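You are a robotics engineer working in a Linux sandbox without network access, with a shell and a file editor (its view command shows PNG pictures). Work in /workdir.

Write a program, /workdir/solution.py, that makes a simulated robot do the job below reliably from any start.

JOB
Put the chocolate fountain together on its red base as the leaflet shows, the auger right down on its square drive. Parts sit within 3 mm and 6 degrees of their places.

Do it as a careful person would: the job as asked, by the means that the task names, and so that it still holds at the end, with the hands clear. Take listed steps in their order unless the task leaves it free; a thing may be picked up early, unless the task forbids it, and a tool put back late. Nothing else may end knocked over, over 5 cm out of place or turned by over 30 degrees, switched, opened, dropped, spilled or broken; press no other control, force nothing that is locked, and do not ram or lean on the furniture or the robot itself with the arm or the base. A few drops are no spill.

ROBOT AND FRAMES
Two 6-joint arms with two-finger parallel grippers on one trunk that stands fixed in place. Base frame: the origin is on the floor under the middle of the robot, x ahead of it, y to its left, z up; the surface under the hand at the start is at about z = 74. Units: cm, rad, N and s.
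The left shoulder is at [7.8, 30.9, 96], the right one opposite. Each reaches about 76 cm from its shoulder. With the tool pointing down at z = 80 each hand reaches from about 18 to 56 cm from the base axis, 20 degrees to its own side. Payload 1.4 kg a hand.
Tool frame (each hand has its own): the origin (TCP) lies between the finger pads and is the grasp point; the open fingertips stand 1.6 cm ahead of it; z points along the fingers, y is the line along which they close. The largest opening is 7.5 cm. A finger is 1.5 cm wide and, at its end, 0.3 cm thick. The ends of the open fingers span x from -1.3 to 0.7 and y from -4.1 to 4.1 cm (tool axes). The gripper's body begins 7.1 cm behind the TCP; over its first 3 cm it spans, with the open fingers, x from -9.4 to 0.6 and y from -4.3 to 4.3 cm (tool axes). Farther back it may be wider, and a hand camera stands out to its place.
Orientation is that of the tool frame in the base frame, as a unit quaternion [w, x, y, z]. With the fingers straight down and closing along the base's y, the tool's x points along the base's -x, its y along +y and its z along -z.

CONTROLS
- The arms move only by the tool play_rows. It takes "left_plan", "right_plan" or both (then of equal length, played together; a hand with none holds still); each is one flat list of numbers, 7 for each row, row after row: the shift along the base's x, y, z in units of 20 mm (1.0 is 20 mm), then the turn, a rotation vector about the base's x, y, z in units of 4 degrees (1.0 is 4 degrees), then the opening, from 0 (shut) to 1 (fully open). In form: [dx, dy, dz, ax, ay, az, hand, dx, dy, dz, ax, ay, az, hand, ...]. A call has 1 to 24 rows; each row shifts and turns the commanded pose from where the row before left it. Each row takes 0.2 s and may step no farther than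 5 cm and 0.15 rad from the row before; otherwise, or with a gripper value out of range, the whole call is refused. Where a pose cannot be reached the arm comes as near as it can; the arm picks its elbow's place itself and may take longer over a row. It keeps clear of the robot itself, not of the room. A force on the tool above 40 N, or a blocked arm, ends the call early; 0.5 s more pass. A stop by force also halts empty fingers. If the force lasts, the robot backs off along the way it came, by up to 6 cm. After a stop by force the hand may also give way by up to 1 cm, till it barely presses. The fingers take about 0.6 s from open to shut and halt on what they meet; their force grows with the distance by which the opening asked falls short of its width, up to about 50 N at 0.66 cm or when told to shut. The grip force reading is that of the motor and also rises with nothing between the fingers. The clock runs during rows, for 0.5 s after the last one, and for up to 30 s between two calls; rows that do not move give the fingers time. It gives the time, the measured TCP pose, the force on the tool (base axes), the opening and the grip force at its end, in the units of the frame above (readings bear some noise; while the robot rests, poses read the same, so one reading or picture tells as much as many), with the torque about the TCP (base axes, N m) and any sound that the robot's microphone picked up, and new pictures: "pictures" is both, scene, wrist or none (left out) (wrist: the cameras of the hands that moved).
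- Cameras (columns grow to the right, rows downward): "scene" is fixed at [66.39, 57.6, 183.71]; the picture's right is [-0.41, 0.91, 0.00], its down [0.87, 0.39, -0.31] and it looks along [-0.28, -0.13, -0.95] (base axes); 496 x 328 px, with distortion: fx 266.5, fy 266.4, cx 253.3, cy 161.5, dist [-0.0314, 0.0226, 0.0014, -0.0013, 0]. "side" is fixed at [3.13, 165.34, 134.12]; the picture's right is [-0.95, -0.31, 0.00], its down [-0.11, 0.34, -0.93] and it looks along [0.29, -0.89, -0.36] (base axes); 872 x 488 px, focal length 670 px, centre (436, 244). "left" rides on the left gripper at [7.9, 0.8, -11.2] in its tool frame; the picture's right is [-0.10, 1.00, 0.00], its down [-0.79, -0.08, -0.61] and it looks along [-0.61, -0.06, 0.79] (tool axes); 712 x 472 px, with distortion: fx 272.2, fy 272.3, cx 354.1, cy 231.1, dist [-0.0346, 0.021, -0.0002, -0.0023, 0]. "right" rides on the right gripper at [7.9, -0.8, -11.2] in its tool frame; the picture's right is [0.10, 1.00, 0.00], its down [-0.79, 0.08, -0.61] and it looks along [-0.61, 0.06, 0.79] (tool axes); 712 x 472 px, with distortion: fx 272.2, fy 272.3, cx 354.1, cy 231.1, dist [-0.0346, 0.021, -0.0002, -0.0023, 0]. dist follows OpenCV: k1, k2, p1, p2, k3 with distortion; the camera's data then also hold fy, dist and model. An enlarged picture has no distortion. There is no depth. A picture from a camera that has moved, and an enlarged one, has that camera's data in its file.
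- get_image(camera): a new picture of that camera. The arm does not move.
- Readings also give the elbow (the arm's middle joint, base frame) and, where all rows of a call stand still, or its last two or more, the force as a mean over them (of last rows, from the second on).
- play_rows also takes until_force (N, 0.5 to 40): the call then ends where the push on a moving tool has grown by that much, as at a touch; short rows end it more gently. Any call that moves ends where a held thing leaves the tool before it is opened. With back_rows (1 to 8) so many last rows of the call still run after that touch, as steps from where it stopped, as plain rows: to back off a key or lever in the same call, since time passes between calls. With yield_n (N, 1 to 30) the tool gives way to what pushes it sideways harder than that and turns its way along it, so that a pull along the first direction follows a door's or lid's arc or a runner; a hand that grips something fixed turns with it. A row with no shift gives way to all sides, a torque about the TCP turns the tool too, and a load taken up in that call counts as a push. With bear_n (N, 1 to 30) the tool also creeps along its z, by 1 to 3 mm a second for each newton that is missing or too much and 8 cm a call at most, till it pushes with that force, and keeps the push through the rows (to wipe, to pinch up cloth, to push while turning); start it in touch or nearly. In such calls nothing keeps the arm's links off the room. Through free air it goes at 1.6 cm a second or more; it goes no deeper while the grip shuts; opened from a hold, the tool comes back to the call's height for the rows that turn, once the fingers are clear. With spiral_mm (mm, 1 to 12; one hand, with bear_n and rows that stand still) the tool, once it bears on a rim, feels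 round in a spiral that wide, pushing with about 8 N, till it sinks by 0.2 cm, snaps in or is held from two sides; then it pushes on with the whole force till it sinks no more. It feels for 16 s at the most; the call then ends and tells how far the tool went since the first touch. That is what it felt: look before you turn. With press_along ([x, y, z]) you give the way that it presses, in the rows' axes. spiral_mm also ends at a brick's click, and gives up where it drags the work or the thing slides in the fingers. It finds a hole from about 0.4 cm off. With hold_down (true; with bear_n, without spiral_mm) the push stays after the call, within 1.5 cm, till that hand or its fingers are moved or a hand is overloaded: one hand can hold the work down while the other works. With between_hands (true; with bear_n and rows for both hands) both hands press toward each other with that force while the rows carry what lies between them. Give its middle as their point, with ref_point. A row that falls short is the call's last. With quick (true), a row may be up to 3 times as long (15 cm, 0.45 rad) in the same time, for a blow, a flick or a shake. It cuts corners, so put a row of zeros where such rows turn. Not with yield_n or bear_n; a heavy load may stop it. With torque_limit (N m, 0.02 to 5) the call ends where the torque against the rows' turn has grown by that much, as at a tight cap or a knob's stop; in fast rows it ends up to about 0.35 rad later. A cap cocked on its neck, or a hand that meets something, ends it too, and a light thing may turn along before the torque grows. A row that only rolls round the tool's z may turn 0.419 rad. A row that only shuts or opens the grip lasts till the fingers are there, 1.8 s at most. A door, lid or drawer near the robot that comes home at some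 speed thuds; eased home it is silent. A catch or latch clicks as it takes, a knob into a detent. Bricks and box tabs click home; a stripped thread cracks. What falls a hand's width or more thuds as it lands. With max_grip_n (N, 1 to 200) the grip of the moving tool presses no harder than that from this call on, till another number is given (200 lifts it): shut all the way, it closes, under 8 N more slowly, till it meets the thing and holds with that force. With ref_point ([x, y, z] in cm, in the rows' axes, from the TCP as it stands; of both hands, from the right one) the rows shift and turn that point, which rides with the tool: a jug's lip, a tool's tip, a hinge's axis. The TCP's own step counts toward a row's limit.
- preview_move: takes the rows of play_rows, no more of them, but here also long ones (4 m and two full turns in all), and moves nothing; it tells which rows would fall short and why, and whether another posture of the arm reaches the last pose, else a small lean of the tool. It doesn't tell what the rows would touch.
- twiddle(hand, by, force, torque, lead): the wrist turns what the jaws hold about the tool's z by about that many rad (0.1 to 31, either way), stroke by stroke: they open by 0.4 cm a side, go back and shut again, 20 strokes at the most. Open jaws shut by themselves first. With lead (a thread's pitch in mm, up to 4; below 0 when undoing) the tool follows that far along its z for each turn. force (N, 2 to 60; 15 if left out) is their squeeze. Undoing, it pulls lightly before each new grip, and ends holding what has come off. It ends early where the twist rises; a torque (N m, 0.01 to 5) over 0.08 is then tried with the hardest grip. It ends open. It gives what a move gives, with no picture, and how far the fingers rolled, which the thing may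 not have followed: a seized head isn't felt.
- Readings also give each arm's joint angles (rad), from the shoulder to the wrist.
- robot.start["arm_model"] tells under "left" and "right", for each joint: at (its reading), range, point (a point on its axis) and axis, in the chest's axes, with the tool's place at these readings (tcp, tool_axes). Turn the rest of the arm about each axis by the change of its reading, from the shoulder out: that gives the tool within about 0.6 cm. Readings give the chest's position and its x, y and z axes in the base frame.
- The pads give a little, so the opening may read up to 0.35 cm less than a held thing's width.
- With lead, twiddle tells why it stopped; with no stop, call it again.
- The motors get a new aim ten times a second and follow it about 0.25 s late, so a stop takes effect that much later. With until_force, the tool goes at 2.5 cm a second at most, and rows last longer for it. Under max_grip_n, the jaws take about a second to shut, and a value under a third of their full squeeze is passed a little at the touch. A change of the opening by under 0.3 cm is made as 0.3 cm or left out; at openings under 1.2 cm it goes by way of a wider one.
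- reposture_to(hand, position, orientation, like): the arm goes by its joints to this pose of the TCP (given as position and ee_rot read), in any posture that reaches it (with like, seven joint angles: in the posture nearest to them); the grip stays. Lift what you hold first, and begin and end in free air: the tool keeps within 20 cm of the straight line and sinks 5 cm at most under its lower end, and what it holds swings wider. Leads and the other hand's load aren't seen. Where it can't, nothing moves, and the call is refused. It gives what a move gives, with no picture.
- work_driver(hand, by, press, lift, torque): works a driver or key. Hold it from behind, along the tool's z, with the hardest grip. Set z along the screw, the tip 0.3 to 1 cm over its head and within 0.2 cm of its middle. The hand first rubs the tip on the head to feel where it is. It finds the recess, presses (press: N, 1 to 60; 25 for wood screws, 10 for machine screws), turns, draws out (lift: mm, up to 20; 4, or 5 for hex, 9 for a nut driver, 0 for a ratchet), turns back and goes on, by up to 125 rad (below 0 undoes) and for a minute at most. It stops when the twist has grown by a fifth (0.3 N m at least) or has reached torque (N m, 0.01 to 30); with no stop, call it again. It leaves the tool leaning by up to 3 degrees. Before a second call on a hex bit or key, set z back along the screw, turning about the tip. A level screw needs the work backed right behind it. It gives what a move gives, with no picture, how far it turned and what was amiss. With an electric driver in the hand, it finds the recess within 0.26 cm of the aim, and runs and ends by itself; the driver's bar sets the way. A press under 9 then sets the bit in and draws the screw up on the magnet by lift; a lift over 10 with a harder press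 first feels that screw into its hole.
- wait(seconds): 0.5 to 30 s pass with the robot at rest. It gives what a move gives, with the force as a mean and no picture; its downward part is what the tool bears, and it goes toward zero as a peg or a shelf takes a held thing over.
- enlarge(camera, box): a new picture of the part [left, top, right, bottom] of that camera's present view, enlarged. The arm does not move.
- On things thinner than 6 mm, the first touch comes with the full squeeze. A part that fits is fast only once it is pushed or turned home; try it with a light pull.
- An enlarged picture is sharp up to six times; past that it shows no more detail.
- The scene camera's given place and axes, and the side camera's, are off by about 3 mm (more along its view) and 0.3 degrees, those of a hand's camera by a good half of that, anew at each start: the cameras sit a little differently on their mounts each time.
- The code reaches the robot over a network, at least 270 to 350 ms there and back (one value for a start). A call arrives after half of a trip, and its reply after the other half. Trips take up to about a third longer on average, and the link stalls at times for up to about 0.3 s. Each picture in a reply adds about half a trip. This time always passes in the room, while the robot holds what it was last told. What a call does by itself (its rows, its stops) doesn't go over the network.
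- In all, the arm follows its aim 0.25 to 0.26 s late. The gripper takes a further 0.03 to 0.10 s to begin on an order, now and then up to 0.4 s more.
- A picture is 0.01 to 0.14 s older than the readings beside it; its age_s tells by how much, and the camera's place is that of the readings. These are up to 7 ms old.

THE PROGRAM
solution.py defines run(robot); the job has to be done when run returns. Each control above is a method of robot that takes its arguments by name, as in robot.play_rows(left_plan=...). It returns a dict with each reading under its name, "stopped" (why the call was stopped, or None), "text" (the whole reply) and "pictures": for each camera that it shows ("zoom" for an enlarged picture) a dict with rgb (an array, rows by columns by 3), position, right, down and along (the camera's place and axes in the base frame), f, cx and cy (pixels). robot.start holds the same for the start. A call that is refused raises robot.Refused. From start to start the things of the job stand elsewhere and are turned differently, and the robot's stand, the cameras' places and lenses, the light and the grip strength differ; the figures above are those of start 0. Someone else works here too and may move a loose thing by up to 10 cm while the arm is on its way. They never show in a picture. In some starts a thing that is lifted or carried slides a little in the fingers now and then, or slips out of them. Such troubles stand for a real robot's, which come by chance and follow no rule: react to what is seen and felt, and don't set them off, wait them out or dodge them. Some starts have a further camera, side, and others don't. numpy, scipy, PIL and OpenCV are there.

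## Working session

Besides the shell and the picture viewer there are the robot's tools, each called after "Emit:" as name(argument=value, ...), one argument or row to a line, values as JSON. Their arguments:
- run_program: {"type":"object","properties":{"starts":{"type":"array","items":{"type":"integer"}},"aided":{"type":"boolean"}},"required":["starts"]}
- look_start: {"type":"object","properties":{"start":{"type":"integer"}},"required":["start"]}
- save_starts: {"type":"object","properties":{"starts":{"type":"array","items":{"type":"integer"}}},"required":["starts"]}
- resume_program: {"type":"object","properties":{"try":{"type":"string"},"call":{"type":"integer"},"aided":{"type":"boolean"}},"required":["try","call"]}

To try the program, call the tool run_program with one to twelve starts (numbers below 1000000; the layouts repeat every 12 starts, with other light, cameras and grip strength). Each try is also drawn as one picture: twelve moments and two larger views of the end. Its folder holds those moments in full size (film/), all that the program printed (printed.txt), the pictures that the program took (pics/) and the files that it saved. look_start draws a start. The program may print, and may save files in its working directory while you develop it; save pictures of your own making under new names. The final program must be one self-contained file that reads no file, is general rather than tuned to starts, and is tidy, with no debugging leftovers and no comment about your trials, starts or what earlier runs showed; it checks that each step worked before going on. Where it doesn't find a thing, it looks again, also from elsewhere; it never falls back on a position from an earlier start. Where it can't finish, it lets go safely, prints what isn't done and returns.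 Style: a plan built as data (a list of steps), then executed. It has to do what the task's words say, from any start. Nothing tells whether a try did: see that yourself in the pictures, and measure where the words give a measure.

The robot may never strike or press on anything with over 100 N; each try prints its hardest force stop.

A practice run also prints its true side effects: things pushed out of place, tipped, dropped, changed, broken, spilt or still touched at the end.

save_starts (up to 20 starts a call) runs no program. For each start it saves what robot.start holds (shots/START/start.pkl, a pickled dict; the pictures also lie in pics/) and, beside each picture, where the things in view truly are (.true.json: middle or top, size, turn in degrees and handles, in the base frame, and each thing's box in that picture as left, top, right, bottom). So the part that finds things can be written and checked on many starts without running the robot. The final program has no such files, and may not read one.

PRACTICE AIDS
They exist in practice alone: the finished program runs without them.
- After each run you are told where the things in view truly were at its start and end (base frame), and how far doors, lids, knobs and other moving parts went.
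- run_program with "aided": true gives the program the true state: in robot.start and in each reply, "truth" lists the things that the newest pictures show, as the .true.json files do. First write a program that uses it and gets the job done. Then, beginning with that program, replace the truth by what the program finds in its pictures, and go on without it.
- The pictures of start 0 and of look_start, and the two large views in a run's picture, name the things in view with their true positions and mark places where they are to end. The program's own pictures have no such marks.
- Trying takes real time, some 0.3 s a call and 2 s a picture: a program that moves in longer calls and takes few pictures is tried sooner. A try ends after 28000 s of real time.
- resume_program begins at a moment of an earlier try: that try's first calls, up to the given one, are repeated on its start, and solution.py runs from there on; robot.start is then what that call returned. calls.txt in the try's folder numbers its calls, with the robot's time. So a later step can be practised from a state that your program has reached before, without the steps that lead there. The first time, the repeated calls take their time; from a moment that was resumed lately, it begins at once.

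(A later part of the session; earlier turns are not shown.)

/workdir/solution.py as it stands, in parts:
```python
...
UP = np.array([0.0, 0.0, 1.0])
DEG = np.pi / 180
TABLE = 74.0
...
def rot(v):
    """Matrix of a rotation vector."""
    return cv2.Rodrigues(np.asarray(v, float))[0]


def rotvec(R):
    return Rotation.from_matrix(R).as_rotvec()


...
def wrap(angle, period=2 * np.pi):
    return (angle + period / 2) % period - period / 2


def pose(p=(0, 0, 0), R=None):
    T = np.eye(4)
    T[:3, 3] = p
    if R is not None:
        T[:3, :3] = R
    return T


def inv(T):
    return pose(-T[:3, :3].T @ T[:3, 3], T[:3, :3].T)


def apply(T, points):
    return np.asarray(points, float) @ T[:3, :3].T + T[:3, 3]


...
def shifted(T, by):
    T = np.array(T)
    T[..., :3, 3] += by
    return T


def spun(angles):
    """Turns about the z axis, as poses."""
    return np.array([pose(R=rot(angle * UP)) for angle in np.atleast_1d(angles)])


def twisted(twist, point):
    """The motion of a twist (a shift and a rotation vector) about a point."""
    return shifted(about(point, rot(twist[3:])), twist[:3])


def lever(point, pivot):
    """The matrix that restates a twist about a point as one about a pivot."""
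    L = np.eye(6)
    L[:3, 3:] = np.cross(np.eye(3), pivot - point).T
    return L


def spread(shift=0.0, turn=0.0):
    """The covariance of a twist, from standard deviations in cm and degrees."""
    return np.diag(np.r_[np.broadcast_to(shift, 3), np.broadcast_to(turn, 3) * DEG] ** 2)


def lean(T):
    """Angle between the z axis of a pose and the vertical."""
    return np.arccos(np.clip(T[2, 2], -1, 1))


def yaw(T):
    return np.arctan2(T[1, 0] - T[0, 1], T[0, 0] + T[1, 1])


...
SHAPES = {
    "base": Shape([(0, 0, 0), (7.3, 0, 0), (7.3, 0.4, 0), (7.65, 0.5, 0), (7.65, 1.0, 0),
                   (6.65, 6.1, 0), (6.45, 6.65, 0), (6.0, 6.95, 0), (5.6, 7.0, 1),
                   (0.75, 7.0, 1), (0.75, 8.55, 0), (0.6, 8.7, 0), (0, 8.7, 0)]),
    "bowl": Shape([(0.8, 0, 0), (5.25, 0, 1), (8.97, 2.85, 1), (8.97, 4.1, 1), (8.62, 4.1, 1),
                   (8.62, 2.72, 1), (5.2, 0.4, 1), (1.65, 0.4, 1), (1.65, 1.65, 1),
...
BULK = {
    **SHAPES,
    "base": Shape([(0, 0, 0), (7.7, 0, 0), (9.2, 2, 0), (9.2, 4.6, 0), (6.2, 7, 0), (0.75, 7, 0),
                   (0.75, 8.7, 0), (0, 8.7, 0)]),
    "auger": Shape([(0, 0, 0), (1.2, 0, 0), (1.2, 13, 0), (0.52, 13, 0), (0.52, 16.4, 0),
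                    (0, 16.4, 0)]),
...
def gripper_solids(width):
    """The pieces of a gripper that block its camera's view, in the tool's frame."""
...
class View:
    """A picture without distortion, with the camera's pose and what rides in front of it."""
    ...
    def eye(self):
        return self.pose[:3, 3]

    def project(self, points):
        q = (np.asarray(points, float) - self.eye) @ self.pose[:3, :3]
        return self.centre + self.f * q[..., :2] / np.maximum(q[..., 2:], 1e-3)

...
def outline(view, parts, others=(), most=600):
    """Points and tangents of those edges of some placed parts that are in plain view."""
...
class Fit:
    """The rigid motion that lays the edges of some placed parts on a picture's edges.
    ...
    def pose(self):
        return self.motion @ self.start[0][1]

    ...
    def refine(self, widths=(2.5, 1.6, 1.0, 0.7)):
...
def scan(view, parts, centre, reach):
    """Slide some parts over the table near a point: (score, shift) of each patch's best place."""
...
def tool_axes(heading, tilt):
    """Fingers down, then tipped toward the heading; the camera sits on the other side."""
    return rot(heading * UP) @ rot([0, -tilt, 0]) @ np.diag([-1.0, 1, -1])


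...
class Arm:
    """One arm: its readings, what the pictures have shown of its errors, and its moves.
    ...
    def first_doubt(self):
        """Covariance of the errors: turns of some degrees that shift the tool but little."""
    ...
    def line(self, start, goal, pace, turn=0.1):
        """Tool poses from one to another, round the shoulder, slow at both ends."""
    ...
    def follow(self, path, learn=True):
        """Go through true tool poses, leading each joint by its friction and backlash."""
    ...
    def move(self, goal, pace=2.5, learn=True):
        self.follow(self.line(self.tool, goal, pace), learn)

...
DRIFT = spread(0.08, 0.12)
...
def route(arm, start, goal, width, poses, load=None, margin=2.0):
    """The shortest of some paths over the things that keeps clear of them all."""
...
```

```bash
cd /workdir && cat > src/g_world.py <<'EOF'


# -------------------------------------------------------- what is where

def lying(height, tilt):
    return spun(np.arange(0, 360, 6) * DEG) @ pose([0, 0, height], rot([0, tilt * DEG, 0]))


# The ways in which each thing may rest, in groups that are tried one after the other, and by
# how much its height may differ.
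UPRIGHT = spun(0)
RESTS = {
    "base": [UPRIGHT], "bowl": [UPRIGHT], "large": [UPRIGHT], "middle": [UPRIGHT],
    "small": [UPRIGHT], "board": [spun(np.arange(0, 180, 4) * DEG)],
    "auger": [shifted(spun(np.arange(0, 360, 45) * DEG), UP)],
    "tower": [shifted(UPRIGHT, 0.5 * UP), lying(2.83, 94.4)], "crown": [UPRIGHT],
}
HEIGHT_DOUBT = {"tower": 0.5, "auger": 0.2}
YAW_DOUBT = {"board": 3, "auger": 15, "drive": 5}
GOOD = 0.5


class World:
    """The things' poses and the arms' errors, kept together in one Kalman filter."""

    def __init__(self, robot):
        self.robot = robot
        self.arms = [Arm(robot, side) for side in ("left", "right")]
        self.poses, self.fountain, self.ground = {}, ["base"], None
        self.slots, size = {}, 0
        for key in [*self.arms, *SHAPES]:
            count = Arm.ERRORS if key in self.arms else 6
            self.slots[key], size = np.arange(size, size + count), size + count
        self.doubt = np.zeros((size, size))
        for arm in self.arms:
            self.forget(arm, arm.first_doubt())

    def forget(self, key, doubt, follows=None):
        """Give something a fresh doubt, added to that of the thing it stands on, if any."""
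        slot = self.slots[key]
        source = slot if follows is None else self.slots[follows]
        carry = np.diag([1, 1, 1, 0, 0, 0]) if follows else np.zeros((len(slot), len(slot)))
        self.doubt[slot] = carry @ self.doubt[source]
        self.doubt[:, slot] = self.doubt[:, source] @ carry
        self.doubt[np.ix_(slot, slot)] += doubt

    def looseness(self, name, T, sideways):
        """The doubt of a thing that rests somewhere."""
        upright = lean(T) < 0.5
        return spread([sideways, sideways, HEIGHT_DOUBT.get(name, 0.02) if upright else 0.03],
                      [0.1, 0.1, YAW_DOUBT.get(name, 0.1) if upright else 3])

    def others(self, *names):
        return [(SHAPES[name], T) for name, T in self.poses.items() if name not in names]

    # The hand cameras.

    def mount_view(self, arm, picture):
        view = View(picture)
        view.pose = arm.tool @ arm.mount
        view.riders = [(solid, inv(arm.mount)) for solid in gripper_solids(arm.width)]
        if arm.load:
            view.riders.append((SHAPES[arm.load], inv(arm.mount) @ arm.hold))
        return view

    def drift(self, arm):
        """Let that error of the hand which changes as it moves become unknown again."""
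        keep, slot = np.exp(-arm.travel / 0.5), self.slots[arm][Arm.DRIFT]
        arm.errors[Arm.DRIFT] *= keep
        arm.travel = 0.0
        self.doubt[slot] *= keep
        self.doubt[:, slot] *= keep
        self.doubt[np.ix_(slot, slot)] += (1 - keep ** 2) * DRIFT

    def predict(self, arm, view, name):
        """A fit that starts where a thing should show, and that twist's slopes by the state."""
        T = self.poses[name]
        slopes = np.zeros((6, len(self.doubt)))
        slopes[:, self.slots[name]], slopes[:, self.slots[arm]] = np.eye(6), -arm.slopes(T[:3, 3])
        sight = T[:3, 3] + SHAPES[name].height / 2 * T[:3, 2] - view.eye
        unmodelled = spread(0.02 + 0.001 * np.linalg.norm(sight), 0.3)
        unmodelled[:3, :3] += np.outer(sight, sight) * 0.005 ** 2
        return Fit(view, [(SHAPES[name], T)], slopes @ self.doubt @ slopes.T + unmodelled,
                   self.others(name)), slopes

    def absorb(self, arm, fit, slopes):
        """Correct the whole state by one thing's fit."""
        gain = self.doubt @ slopes.T @ fit.stiffness
        change = gain @ fit.twist
        self.doubt = self.doubt - gain @ (fit.prior - fit.doubt) @ gain.T
        self.doubt = (self.doubt + self.doubt.T) / 2
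        for each in self.arms:
            each.errors += change[self.slots[each]]
        for name, T in self.poses.items():
            self.poses[name] = twisted(change[self.slots[name]], T[:3, 3]) @ T
        fit.view.pose = arm.tool @ arm.mount

    def check_hold(self, arm, view):
        """Find the held part in the hand, where it may have slid."""
        rider, tool = view.riders.pop(), arm.tool
        T = tool @ arm.hold
        axes = lever(tool[:3, 3], T[:3, 3]) @ np.kron(np.eye(2), tool[:3, :3])
        twirl = np.r_[0, 0, 0, T[:3, 2]] * YAW_DOUBT.get(arm.load, 0) * DEG / 6
        fits = []
        for slide in (1, 5):
            prior = axes @ spread(np.array([0.12, 0.1, 0.12]) * slide, [1, 1.5 * slide, 1]) @ axes.T
            fits.append(Fit(view, [(rider[0], T)], prior + np.outer(twirl, twirl),
                            self.others()).search())
        fit = fits[1] if fits[1].support > fits[0].support + 0.08 else fits[0]
        if fit.support > 0.8 * GOOD:
            arm.hold = inv(tool) @ fit.pose
        view.riders.append((rider[0], inv(arm.mount) @ arm.hold))
        return fit

    def look(self, arm):
        """Take a picture with a hand's camera and learn from it; gives each thing's fit."""
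        self.drift(arm)
        view = self.mount_view(arm, self.robot.get_image(camera=arm.side)["pictures"][arm.side])
        fits = {arm.load: self.check_hold(arm, view)} if arm.load else {}
        sizes = {name: len(outline(view, [(SHAPES[name], T)], self.others(name))[0])
                 for name, T in self.poses.items() if np.linalg.norm(T[:3, 3] - view.eye) < 55}
        for name in sorted(sizes, key=sizes.get, reverse=True):
            if sizes[name] >= 25:
                fit, slopes = self.predict(arm, view, name)
                fits[name] = fit = fit.search()
                if fit.merit > 0.9 * GOOD:
                    self.absorb(arm, fit, slopes)
        self.view = view
        return fits

    # Searching.

    def enlarged(self, camera, view, points):
        """A close view of some points through a camera that has taken a view."""
        pixels = view.project(points)
        share = np.clip((np.ptp(pixels, axis=0) / view.size).max(), 1 / 6, 1)
        corner = np.clip((pixels.min(0) + pixels.max(0) - share * view.size) / 2, 0,
                         (1 - share) * view.size)
        box = [int(v) for v in (*corner, *(corner + share * view.size))]
        close = View(self.robot.enlarge(camera=camera, box=box)["pictures"]["zoom"])
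        close.pose, close.riders = view.pose, view.riders
        return close

    def group(self, name):
        """A thing with what is fitted on it."""
        return self.fountain if name == "base" else [name]

    def is_free(self, name, T):
        """Whether a thing could be at a pose, for all the things known."""
        middle = apply(T, BULK[name].height / 2 * UP)
        for other, P in self.poses.items():
            if other not in self.group(name) and "board" not in (name, other):
                gap = np.hypot(*(apply(P, BULK[other].height / 2 * UP) - middle)[:2])
                if gap < 0.8 * (BULK[name].radius + BULK[other].radius):
                    return False
        return min(np.linalg.norm(middle - arm.chain.hub) for arm in self.arms) < 86

    def hunt(self, name, camera, view, centre, reach):
        """Seek a thing on the table near a point, checking the likeliest places close up."""
        names = self.group(name)
        own = [(SHAPES[n], inv(self.poses[name]) @ self.poses[n] if n != name else np.eye(4))
               for n in names]
        others = self.others(*names)
        for rests in RESTS[name]:
            seeds = []
            for rest in shifted(rests, TABLE * UP):
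                parts = [(shape, rest @ T) for shape, T in own]
                seeds += [(score, shifted(rest, shift))
                          for score, shift in scan(view, parts, centre, reach)]
            fits = []
            for _, T in sorted(seeds, key=lambda seed: -seed[0]):
                if self.is_free(name, T) and all(np.linalg.norm(T - fit.pose) > 2 for fit in fits):
                    fits.append(Fit(view, [(shape, T @ P) for shape, P in own],
                                    self.looseness(name, T, 0.5), others).refine())
                    if len(fits) == 8:
                        break
            for fit in sorted(fits, key=lambda fit: -fit.merit)[:3]:
                size = BULK[name].radius + 2.5
                corners = [apply(T, (0, 0, z)) + (x, y, 0) for shape, T in fit.parts
                           for z in (0, shape.height) for x, y in product((-size, size), repeat=2)]
                fit = Fit(self.enlarged(camera, view, corners), fit.parts,
                          self.looseness(name, fit.pose, 0.5), others).search()
                if fit.merit > GOOD:
                    self.settle(names, fit)
                    return True
        return False

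    def settle(self, names, fit):
        """Take on the poses of a thing that was found, and of what is fitted on it."""
        for name, (_, T) in zip(names, fit.parts):
            self.poses[name] = T
            if name == names[0]:
                self.forget(name, self.looseness(name, T, 0.5))
            else:
                self.forget(name, self.looseness(name, T, 0.08), follows=names[0])

    def survey(self, names):
        """Seek things with the scene camera; gives those that it did not find."""
        view = View(self.robot.get_image(camera="scene")["pictures"]["scene"])
        missing = []
        for name in names:
            if name == "auger" and "board" in self.poses:
                places = [(self.poses["board"][:3, 3], 7)]
            else:
                places = [(np.array([52.0, 20, TABLE]), 72)]
            if not any(self.hunt(name, "scene", view, *place) for place in places):
                missing.append(name)
        return missing
EOF
cat > dev/hook.py <<'EOF'


# ---- development hook
import pickle, time, os, traceback
class Tap:
    def __init__(s, robot):
        s.r, s.start, s.Refused, s.log, s.truth, s.n = robot, robot.start, robot.Refused, [], {}, 0
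        s.note(robot.start)
    def note(s, r):
        for t in r.get('truth') or []: s.truth[t['name']] = t
        s.fresh = {t['name'] for t in r.get('truth') or []}
    def __getattr__(s, name):
        def call(**k):
            r = getattr(s.r, name)(**k); s.n += 1
            if r.get('pictures'): s.note(r)
            keep = dict(r); keep['pictures'] = {c: {**p, 'rgb': cv2.imencode('.png', p['rgb'])[1]} for c, p in (r.get('pictures') or {}).items()}
            s.log.append((name, k, keep)); s.last = r
            if r.get('stopped'): print('   STOPPED', s.n, r['stopped'], '|', r['text'][:400])
            return r
        return call
LONG={'base':'fountain base','bowl':'fountain bowl','auger':'fountain auger','tower':'fountain tower','large':'large fountain tier','middle':'middle fountain tier','small':'small fountain tier','crown':'fountain crown','board':'peg board'}
def versus(tap, name, T):
    t = tap.truth.get(LONG.get(name))
    if t is None: return ''
    c = apply(T, [0, 0, t['size'][2] / 2]); g = np.array(t['centre'], float)
    if name == 'base': g[:2] += rot([0, 0, t['yaw'] * DEG])[:2, 1] * 0.4
    return f"err{np.round(c - g, 2).tolist()} tilt {lean(T) / DEG:.1f}/{t['tilt']}" + (f" yaw {wrap(yaw(T) - t['yaw'] * DEG) / DEG:.0f}" if name in ('auger', 'board') else '')
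def overlay(view, fits, fn):
    im = cv2.resize(np.clip((view.image / 16) ** 2 - 12, 0, 255).astype(np.uint8), None, fx=1.5, fy=1.5, interpolation=cv2.INTER_CUBIC)
    for name, (parts, others, col, txt) in fits.items():
        p, _ = outline(view, parts, others)
        px = (view.project(p) + .5) * 1.5 - .5
        for a in px: cv2.circle(im, tuple((a * 16).astype(int)), 8, col, -1, cv2.LINE_AA, 4)
        if len(px): cv2.putText(im, txt, tuple(px.mean(0).astype(int)), 0, .45, (255, 255, 0), 1, cv2.LINE_AA)
    cv2.putText(im, fn, (4, 14), 0, .5, (255, 255, 0), 1, cv2.LINE_AA)
    cv2.imwrite(fn, im[..., ::-1], [cv2.IMWRITE_JPEG_QUALITY, 85])
def snapshot(w):
    return dict(poses=dict(w.poses), doubt=w.doubt.copy(), fountain=list(w.fountain), arms=[{k: copy(v) for k, v in a.__dict__.items() if k not in ('robot', 'chain')} for a in w.arms])
SNAPS = []
_look = World.look
def look(self, arm, *a, **k):
    tap = self.robot; SNAPS.append((tap.n, arm.side, snapshot(self))); before = arm.tool; hold = arm.hold
    fits = _look(self, arm, *a, **k); view = self.view
    d = arm.tool[:3, 3] - before[:3, 3]
    print(f"  look {tap.n} {arm.side} tool {np.round(arm.tool[:3, 3], 2).tolist()} corr {np.round(d, 2).tolist()} {np.linalg.norm(rotvec(arm.tool[:3, :3] @ before[:3, :3].T)) / DEG:.2f}deg", ' '.join(f"{n}:{f.support:.2f}/{f.count}" for n, f in fits.items()))
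    if arm.load and hold is not None:
        T = arm.tool @ arm.hold
        print(f"      held {arm.load} foot {np.round(T[:3, 3], 2).tolist()} moved {np.round(arm.tool[:3, :3] @ (arm.hold - hold)[:3, 3], 2).tolist()} {np.linalg.norm(rotvec(arm.hold[:3, :3] @ hold[:3, :3].T)) / DEG:.1f}deg", versus(tap, arm.load, T) if LONG[arm.load] in tap.fresh else '', '| base', versus(tap, 'base', self.poses['base']))
    riders = view.riders; view.riders = riders[:4]; show = {}
    for n, f in fits.items():
        T = arm.tool @ arm.hold if n == arm.load else self.poses.get(n, f.pose)
        show[n] = ([(SHAPES[n], T)], self.others(n) + ([(SHAPES[arm.load], arm.tool @ arm.hold)] if arm.load and n != arm.load else []), (0, 255, 255) if n == arm.load else (255, 0, 255) if f.merit > .45 else (255, 0, 0), f"{n} {f.support:.2f}")
    overlay(view, show, f"look{tap.n:04d}.jpg"); view.riders = riders
    return fits
World.look = look
_search = Fit.search
def _hunt(self, name, *a, _h=World.hunt, **k):
    seen = []
    def search(f, *aa, **kk):
        r = _search(f, *aa, **kk); seen.append(r); return r
    Fit.search = search; t0 = time.time()
    try: ok = _h(self, name, *a, **k)
    finally: Fit.search = _search
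    print(f"  hunt {self.robot.n} {name} {ok} {time.time() - t0:.1f}s", [(np.round(f.pose[:2, 3]).tolist(), round(f.merit, 2)) for f in seen], versus(self.robot, name, self.poses[name]) if ok else '')
    return ok
World.hunt = _hunt
_run = run
def run(robot):
    tap = Tap(robot); t0 = time.time()
    try: _run(tap)
    except Exception: traceback.print_exc(); print(traceback.format_exc())
    finally:
        print(f'real {time.time() - t0:.0f}s calls {tap.n}')
        pickle.dump((robot.start, tap.log, SNAPS), open('log.pkl', 'wb'))
EOF
cat > dev/exp5.py <<'EOF'
def park_pose(arm):
    bearing = np.sign(arm.chain.hub[1]) * 90 * DEG
    return pose(arm.chain.hub * [1, 1, 0] + [32 * np.cos(bearing), 32 * np.sin(bearing), 111], tool_axes(bearing, 35 * DEG))
def run(robot):
    w = World(robot)
    for arm in w.arms:
        T = arm.tool; b = np.arctan2(*(T[:2, 3] - arm.chain.hub[:2])[::-1])
        up = pose(arm.chain.hub * [1, 1, 0] + [32 * np.cos(b), 32 * np.sin(b), 111], tool_axes(b, 35 * DEG))
        arm.follow(np.vstack([arm.line(T, up, 3.5, .13), arm.line(up, park_pose(arm), 4, .13)]))
    print('missing', w.survey(list(RESTS)))
    for arm in w.arms:
        near = sorted(w.poses.values(), key=lambda T: np.linalg.norm(T[:3, 3] - arm.chain.hub))[:4]
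        c = np.mean([T[:3, 3] for T in near], 0) - arm.chain.hub; b = np.arctan2(c[1], c[0]); r = np.clip(np.hypot(*c[:2]), 32, 48)
        for k, (db, dr, z, t) in enumerate([(0, 0, 101, 15), (.2, 5, 99, 30), (-.2, 5, 99, 40)]):
            G = pose(arm.chain.hub * [1, 1, 0] + [(r + dr) * np.cos(b + db), (r + dr) * np.sin(b + db), z], tool_axes(b + db, t * DEG))
            arm.follow(route(arm, arm.tool, G, 7.5, w.poses, margin=4))
            w.look(arm)
        print({n: versus(robot, n, T) for n, T in w.poses.items()})
        for d in ([.2,0,0],[0,.2,0],[-.2,0,0],[0,-.2,0],[0,0,-1],[.1,.1,-1],[0,0,1],[0,0,-.3]):
            G = shifted(G, d); out = []
            for i in range(4):
                arm.move(G, 1.0); out.append(np.round((arm.tool - G)[:3, 3] * 10, 1).tolist())
            print(d, out)
        print(np.round(arm.sag*1e3), np.round(arm.friction*1e3))
        arm.follow(route(arm, arm.tool, park_pose(arm), 7.5, w.poses, margin=4))
EOF
cat build.py; python3 build.py dev/exp5.py dev/hook.py; grep -c "" solution.py
```

```text
import glob,sys
src=''.join(open(f).read() for f in sorted(glob.glob('/workdir/src/*.py')))
open('/workdir/dev/sol.py','w').write(src)
extra=''.join('\n\n'+open(f).read() for f in sys.argv[1:])
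open('/workdir/solution.py','w').write(src+extra)
compile(src+extra,'solution.py','exec')
1344
```

```bash
cd /workdir && ls -la . src dev && wc -l src/*.py dev/hook.py dev/exp5.py
```

```text
.:
total 108
drwxr-xr-x  8 agent agent  4096 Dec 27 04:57 .
drwxr-xr-x 22 root  root   4096 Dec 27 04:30 ..
-rw-r--r--  1 agent agent   284 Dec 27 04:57 build.py
drwxr-xr-x  2 agent agent  4096 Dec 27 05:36 dev
-rw-r--r--  1 agent agent   657 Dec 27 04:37 mont.py
drwxr-xr-x  2 agent agent  4096 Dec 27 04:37 pics
drwxr-xr-x 13 agent agent  4096 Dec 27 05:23 runs
drwxr-xr-x 34 agent agent  4096 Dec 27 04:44 shots
-rw-r--r--  1 agent agent 65199 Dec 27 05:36 solution.py
drwxr-xr-x  2 agent agent  4096 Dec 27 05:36 src
drwxr-xr-x  3 agent agent  4096 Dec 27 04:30 start0

dev:
total 172
drwxr-xr-x 2 agent agent  4096 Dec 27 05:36 .
drwxr-xr-x 8 agent agent  4096 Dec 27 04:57 ..
-rw-r--r-- 1 agent agent   394 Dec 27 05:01 an1.py
-rw-r--r-- 1 agent agent   375 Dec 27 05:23 an10.py
-rw-r--r-- 1 agent agent   981 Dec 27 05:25 an11.py
-rw-r--r-- 1 agent agent   779 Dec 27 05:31 an12.py
-rw-r--r-- 1 agent agent   674 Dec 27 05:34 an13.py
-rw-r--r-- 1 agent agent   591 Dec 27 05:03 an2.py
-rw-r--r-- 1 agent agent   898 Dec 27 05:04 an3.py
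-rw-r--r-- 1 agent agent  1676 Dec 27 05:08 an4.py
-rw-r--r-- 1 agent agent   713 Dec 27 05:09 an5.py
-rw-r--r-- 1 agent agent  1839 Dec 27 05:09 an6.py
-rw-r--r-- 1 agent agent   617 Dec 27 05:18 an7.py
-rw-r--r-- 1 agent agent   647 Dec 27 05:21 an8.py
-rw-r--r-- 1 agent agent   628 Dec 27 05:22 an9.py
-rw-r--r-- 1 agent agent  1884 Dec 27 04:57 exp1.py
-rw-r--r-- 1 agent agent  1282 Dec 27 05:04 exp2.py
-rw-r--r-- 1 agent agent  1529 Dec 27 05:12 exp3.py
-rw-r--r-- 1 agent agent  1591 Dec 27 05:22 exp4.py
-rw-r--r-- 1 agent agent  1669 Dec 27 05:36 exp5.py
-rw-r--r-- 1 agent agent  1239 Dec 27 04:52 geo0.py
-rw-r--r-- 1 agent agent  4649 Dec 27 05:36 hook.py
-rw-r--r-- 1 agent agent  2315 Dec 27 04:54 kin0.py
-rw-r--r-- 1 agent agent  7386 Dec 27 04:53 meas.py
-rw-r--r-- 1 agent agent  2050 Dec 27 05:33 plantest.py
-rw-r--r-- 1 agent agent 58877 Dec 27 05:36 sol.py
-rw-r--r-- 1 agent agent  1873 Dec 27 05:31 util.py

src:
total 84
drwxr-xr-x 2 agent agent  4096 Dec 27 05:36 .
drwxr-xr-x 8 agent agent  4096 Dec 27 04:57 ..
-rw-r--r-- 1 agent agent  2291 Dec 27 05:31 a_geometry.py
-rw-r--r-- 1 agent agent  8924 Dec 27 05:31 b_shapes.py
-rw-r--r-- 1 agent agent 12803 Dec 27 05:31 c_vision.py
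-rw-r--r-- 1 agent agent  3695 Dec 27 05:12 d_chain.py
-rw-r--r-- 1 agent agent  1493 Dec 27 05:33 d_plan.py
-rw-r--r-- 1 agent agent  9356 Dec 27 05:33 e_arm.py
-rw-r--r-- 1 agent agent 10354 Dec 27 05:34 f_planner.py
-rw-r--r-- 1 agent agent  9961 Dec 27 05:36 g_world.py
   96 src/a_geometry.py
  181 src/b_shapes.py
  263 src/c_vision.py
   77 src/d_chain.py
   25 src/d_plan.py
  182 src/e_arm.py
  209 src/f_planner.py
  208 src/g_world.py
   74 dev/hook.py
   25 dev/exp5.py
 1340 total
```

```bash
cd /workdir && cat src/a_geometry.py src/b_shapes.py
```

```text
from collections import namedtuple
from copy import copy
from functools import cached_property
from itertools import product

import cv2
import numpy as np
from scipy.spatial import ConvexHull
from scipy.spatial.transform import Rotation

UP = np.array([0.0, 0.0, 1.0])
DEG = np.pi / 180
TABLE = 74.0


# ---------------------------------------------------------------- geometry

def unit(v):
    return v / np.maximum(np.linalg.norm(v, axis=-1, keepdims=True), 1e-12)


def rot(v):
    """Matrix of a rotation vector."""
    return cv2.Rodrigues(np.asarray(v, float))[0]


def rotvec(R):
    return Rotation.from_matrix(R).as_rotvec()


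def swing(a, b):
    """The smallest rotation that takes direction a to direction b."""
    axis = np.cross(a, b)
    return rot(unit(axis) * np.arctan2(np.linalg.norm(axis), a @ b))


def wrap(angle, period=2 * np.pi):
    return (angle + period / 2) % period - period / 2


def pose(p=(0, 0, 0), R=None):
    T = np.eye(4)
    T[:3, 3] = p
    if R is not None:
        T[:3, :3] = R
    return T


def inv(T):
    return pose(-T[:3, :3].T @ T[:3, 3], T[:3, :3].T)


def apply(T, points):
    return np.asarray(points, float) @ T[:3, :3].T + T[:3, 3]


def about(point, R):
    """The motion that turns by R about a point."""
    return pose(point - R @ point, R)


def shifted(T, by):
    T = np.array(T)
    T[..., :3, 3] += by
    return T


def spun(angles):
    """Turns about the z axis, as poses."""
    return np.array([pose(R=rot(angle * UP)) for angle in np.atleast_1d(angles)])


def twisted(twist, point):
    """The motion of a twist (a shift and a rotation vector) about a point."""
    return shifted(about(point, rot(twist[3:])), twist[:3])


def lever(point, pivot):
    """The matrix that restates a twist about a point as one about a pivot."""
    L = np.eye(6)
    L[:3, 3:] = np.cross(np.eye(3), pivot - point).T
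    return L


def spread(shift=0.0, turn=0.0):
    """The covariance of a twist, from standard deviations in cm and degrees."""
    return np.diag(np.r_[np.broadcast_to(shift, 3), np.broadcast_to(turn, 3) * DEG] ** 2)


def lean(T):
    """Angle between the z axis of a pose and the vertical."""
    return np.arccos(np.clip(T[2, 2], -1, 1))


def yaw(T):
    return np.arctan2(T[1, 0] - T[0, 1], T[0, 0] + T[1, 1])


# ------------------------------------------------------------------ shapes

class Shape:
    """A turned part: a closed profile of (radius, height, shows an edge)."""

    def __init__(self, profile):
        table = np.array(profile, float)
        self.r, self.z, self.crease = table[:, 0], table[:, 1], table[:, 2] > 0
        self.dr, self.dz = np.roll(self.r, -1) - self.r, np.roll(self.z, -1) - self.z
        self.radius, self.height = self.r.max(), self.z.max()

    def edges(self, eye, step):
        """Points and tangents of the rings and outlines that an eye might see."""
        points, tangents = [], []
        for r, z in zip(self.r[self.crease], self.z[self.crease]):
            a = np.linspace(0, 2 * np.pi, max(12, int(2 * np.pi * r / step)), endpoint=False)
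            points.append(np.c_[r * np.cos(a), r * np.sin(a), np.full(len(a), z)])
            tangents.append(np.c_[-np.sin(a), np.cos(a), 0 * a])
        off_axis, bearing = max(np.hypot(eye[0], eye[1]), 1e-6), np.arctan2(eye[1], eye[0])
        for r, z, dr, dz in zip(self.r, self.z, self.dr, self.dz):
            cosine = (dz * r - dr * (z - eye[2])) / (dz * off_axis) if dz > 0 else 2
            count = int(round(np.hypot(dr, dz) / step))
            if abs(cosine) < 1 and count:
                share = (np.arange(count)[:, None] + 0.5) / count
                for a in bearing + np.array([-1, 1]) * np.arccos(cosine):
                    line = np.array([dr * np.cos(a), dr * np.sin(a), dz])
                    points.append([r * np.cos(a), r * np.sin(a), z] + share * line)
                    tangents.append(np.tile(unit(line), (count, 1)))
        return np.vstack(points), np.vstack(tangents)

    def hides(self, eye, points):
        """Which points the part covers, as seen from the eye."""
        hidden = np.zeros(len(points), bool)
        way = unit(eye - points)
        reach = np.linalg.norm(eye - points, axis=1)
        middle = np.array([0, 0, self.height / 2]) - points
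        along = np.clip((middle * way).sum(1), 0, reach)
        near = (np.linalg.norm(middle - along[:, None] * way, axis=1)
                < np.hypot(self.radius, self.height / 2) + 0.1)
        q, d, reach = points[near], way[near], reach[near, None]
        dd, qd, qq = ((u[:, :2] * v[:, :2]).sum(1)[:, None] for u, v in ((d, d), (q, d), (q, q)))
        level = self.dz * self.r - self.dr * self.z
        u, v = level + self.dr * q[:, 2:], self.dr * d[:, 2:]
        a, b, c = self.dz ** 2 * dd - v * v, self.dz ** 2 * qd - u * v, self.dz ** 2 * qq - u * u
        a = np.where(abs(a) < 1e-12, 1e-12, a)
        square = b * b - a * c
        root = np.sqrt(np.maximum(square, 0))
        for t in ((-b - root) / a, (-b + root) / a):
            r, z = np.sqrt(np.maximum(dd * t * t + 2 * qd * t + qq, 0)), q[:, 2:] + t * d[:, 2:]
            share = (((r - self.r) * self.dr + (z - self.z) * self.dz)
                     / (self.dr ** 2 + self.dz ** 2))
            hidden[near] |= ((square > -1e-9) & (t > 0.06) & (t < reach) & (share >= 0)
                             & (share <= 1)
                             & (abs(self.dz * r - self.dr * z - level) < 1e-3)).any(1)
        return hidden

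    def distance(self, points):
        r = np.hypot(points[:, :1], points[:, 1:2]) - self.r
        z = points[:, 2:] - self.z
        share = np.clip((r * self.dr + z * self.dz) / (self.dr ** 2 + self.dz ** 2), 0, 1)
        return np.hypot(r - share * self.dr, z - share * self.dz).min(1)


class Solid:
    """A convex body, given by its corners."""

    def __init__(self, corners):
        self.planes = ConvexHull(corners).equations + [0, 0, 0, 0.02]

    def hides(self, eye, points):
        start = self.planes[:, :3] @ eye + self.planes[:, 3]
        slope = (points - eye) @ self.planes[:, :3].T
        share = -start / np.where(abs(slope) < 1e-9, 1e-9, slope)
        enter = np.where(slope < 0, share, 0).max(1)
        leave = np.where(slope >= 0, share, 1).min(1)
        return np.maximum(enter, 0) < np.minimum(leave, 1)

    def distance(self, points):
        return (points @ self.planes[:, :3].T + self.planes[:, 3]).max(1)


class Post(Solid):
    """A post with four sides, through levels of (half length, half width, height)."""

    def __init__(self, levels):
        rings = np.array([[(x, y, z), (-x, y, z), (-x, -y, z), (x, -y, z)] for x, y, z in levels])
        super().__init__(rings.reshape(-1, 3))
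        self.lines = [*zip(rings.reshape(-1, 3), np.roll(rings, 1, 1).reshape(-1, 3)),
                      *zip(rings[:-1].reshape(-1, 3), rings[1:].reshape(-1, 3))]
        self.radius, self.height = np.hypot(*rings[0, 0, :2]), rings[-1, 0, 2]

    def edges(self, eye, step):
        points, tangents = [], []
        for a, b in self.lines:
            count = int(round(np.linalg.norm(b - a) / step))
            points.append(a + (np.arange(count)[:, None] + 0.5) / max(count, 1) * (b - a))
            tangents.append(np.tile(unit(b - a), (count, 1)))
        return np.vstack(points), np.vstack(tangents)


class Flight:
    """The winding blade of a screw."""

    def __init__(self, radius, bottom, pitch, turns, thickness):
        self.radius, self.bottom, self.pitch = radius, bottom, pitch
        self.turns, self.thickness = turns, thickness
        self.height = bottom + pitch * turns

    def edges(self, eye, step):
        turn = np.linspace(0, self.turns, int(2 * np.pi * self.radius * self.turns / step / 2))
        a = 2 * np.pi * turn
        rim = np.c_[self.radius * np.cos(a), self.radius * np.sin(a),
                    self.bottom + self.pitch * turn]
        way = unit(np.c_[-rim[:, 1], rim[:, 0], np.full(len(a), self.pitch / 2 / np.pi)])
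        return (np.vstack([rim + self.thickness / 2 * UP, rim - self.thickness / 2 * UP]),
                np.vstack([way, way]))

    def hides(self, eye, points):
        q = points[:, None] + unit(eye - points)[:, None] * np.arange(0.08, 4, 0.12)[:, None]
        rise = (q[..., 2] - self.bottom) / self.pitch
        off = wrap(rise - np.arctan2(q[..., 1], q[..., 0]) / (2 * np.pi), 1)
        return ((np.hypot(q[..., 0], q[..., 1]) < self.radius - 0.02)
                & (abs(off) * self.pitch < 0.42 * self.thickness)
                & (rise - off > 0) & (rise - off < self.turns)).any(1)


class Group:
    """Several shapes as one."""

    def __init__(self, *pieces):
        self.pieces = pieces
        self.radius = max(piece.radius for piece in pieces)
        self.height = max(piece.height for piece in pieces)

    def edges(self, eye, step):
        return [np.vstack(both) for both in zip(*(p.edges(eye, step) for p in self.pieces))]

    def hides(self, eye, points):
        return np.any([piece.hides(eye, points) for piece in self.pieces], 0)


def tier(rim, collar, bulge):
    return Shape([(rim - 0.3, 0, 0), (rim, 0, 1), (rim - 0.2, 0.5, 1),
                  ((rim + collar) / 2, bulge, 0), (collar, 2.0, 1), (collar, 3.2, 1),
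                  (collar - 0.3, 3.2, 1), (collar - 0.3, 1.7, 0)])


SHAPES = {
    "base": Shape([(0, 0, 0), (7.3, 0, 0), (7.3, 0.4, 0), (7.65, 0.5, 0), (7.65, 1.0, 0),
                   (6.65, 6.1, 0), (6.45, 6.65, 0), (6.0, 6.95, 0), (5.6, 7.0, 1),
                   (0.75, 7.0, 1), (0.75, 8.55, 0), (0.6, 8.7, 0), (0, 8.7, 0)]),
    "bowl": Shape([(0.8, 0, 0), (5.25, 0, 1), (8.97, 2.85, 1), (8.97, 4.1, 1), (8.62, 4.1, 1),
                   (8.62, 2.72, 1), (5.2, 0.4, 1), (1.65, 0.4, 1), (1.65, 1.65, 1),
                   (1.5, 1.8, 1), (0.8, 1.8, 1)]),
    "tower": Shape([(1.85, 0, 0), (2.4, 0, 1), (2.4, 5.6, 1), (2.15, 5.7, 0), (2.15, 8.75, 1),
                    (1.9, 8.85, 0), (1.9, 11.8, 1), (1.65, 11.9, 0), (1.65, 15.3, 0),
                    (1.58, 15.4, 1), (1.44, 15.4, 1), (1.44, 1.8, 0), (1.75, 1.6, 0)]),
    "large": tier(6.7, 2.55, 1.6),
    "middle": tier(5.5, 2.3, 1.37),
    "small": tier(4.3, 2.05, 1.2),
    "crown": Shape([(1.75, 0, 0), (2.05, 0, 1), (2.05, 1.1, 1), (2.7, 2.7, 1), (2.45, 2.7, 1),
                    (1.25, 1.5, 1), (1.25, 1.1, 0), (1.75, 1.1, 0)]),
    "auger": Group(Post([(0.8, 0.8, 0), (0.8, 0.8, 1.45)]),
                   Shape([(0, 1.45, 0), (1.0, 1.45, 1), (1.0, 1.75, 1), (0.52, 1.75, 0),
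                          (0.52, 16.3, 0), (0.44, 16.4, 1), (0, 16.4, 0)]),
                   Flight(1.2, 2.4, 2.1, 5, 0.2)),
    "drive": Post([(0.45, 0.45, 0), (0.45, 0.45, 1.0), (0.15, 0.15, 1.5)]),
    "board": Post([(10, 3.5, 0), (10, 3.5, 1.0)]),
}

# The room that each thing takes up; the base's includes its knob, wherever that points.
BULK = {
    **SHAPES,
    "base": Shape([(0, 0, 0), (7.7, 0, 0), (9.2, 2, 0), (9.2, 4.6, 0), (6.2, 7, 0), (0.75, 7, 0),
                   (0.75, 8.7, 0), (0, 8.7, 0)]),
    "auger": Shape([(0, 0, 0), (1.2, 0, 0), (1.2, 13, 0), (0.52, 13, 0), (0.52, 16.4, 0),
                    (0, 16.4, 0)]),
    "board": Post([(10, 3.5, 0), (10, 3.5, 1.0), (7, 1.8, 2.6)]),
}
```

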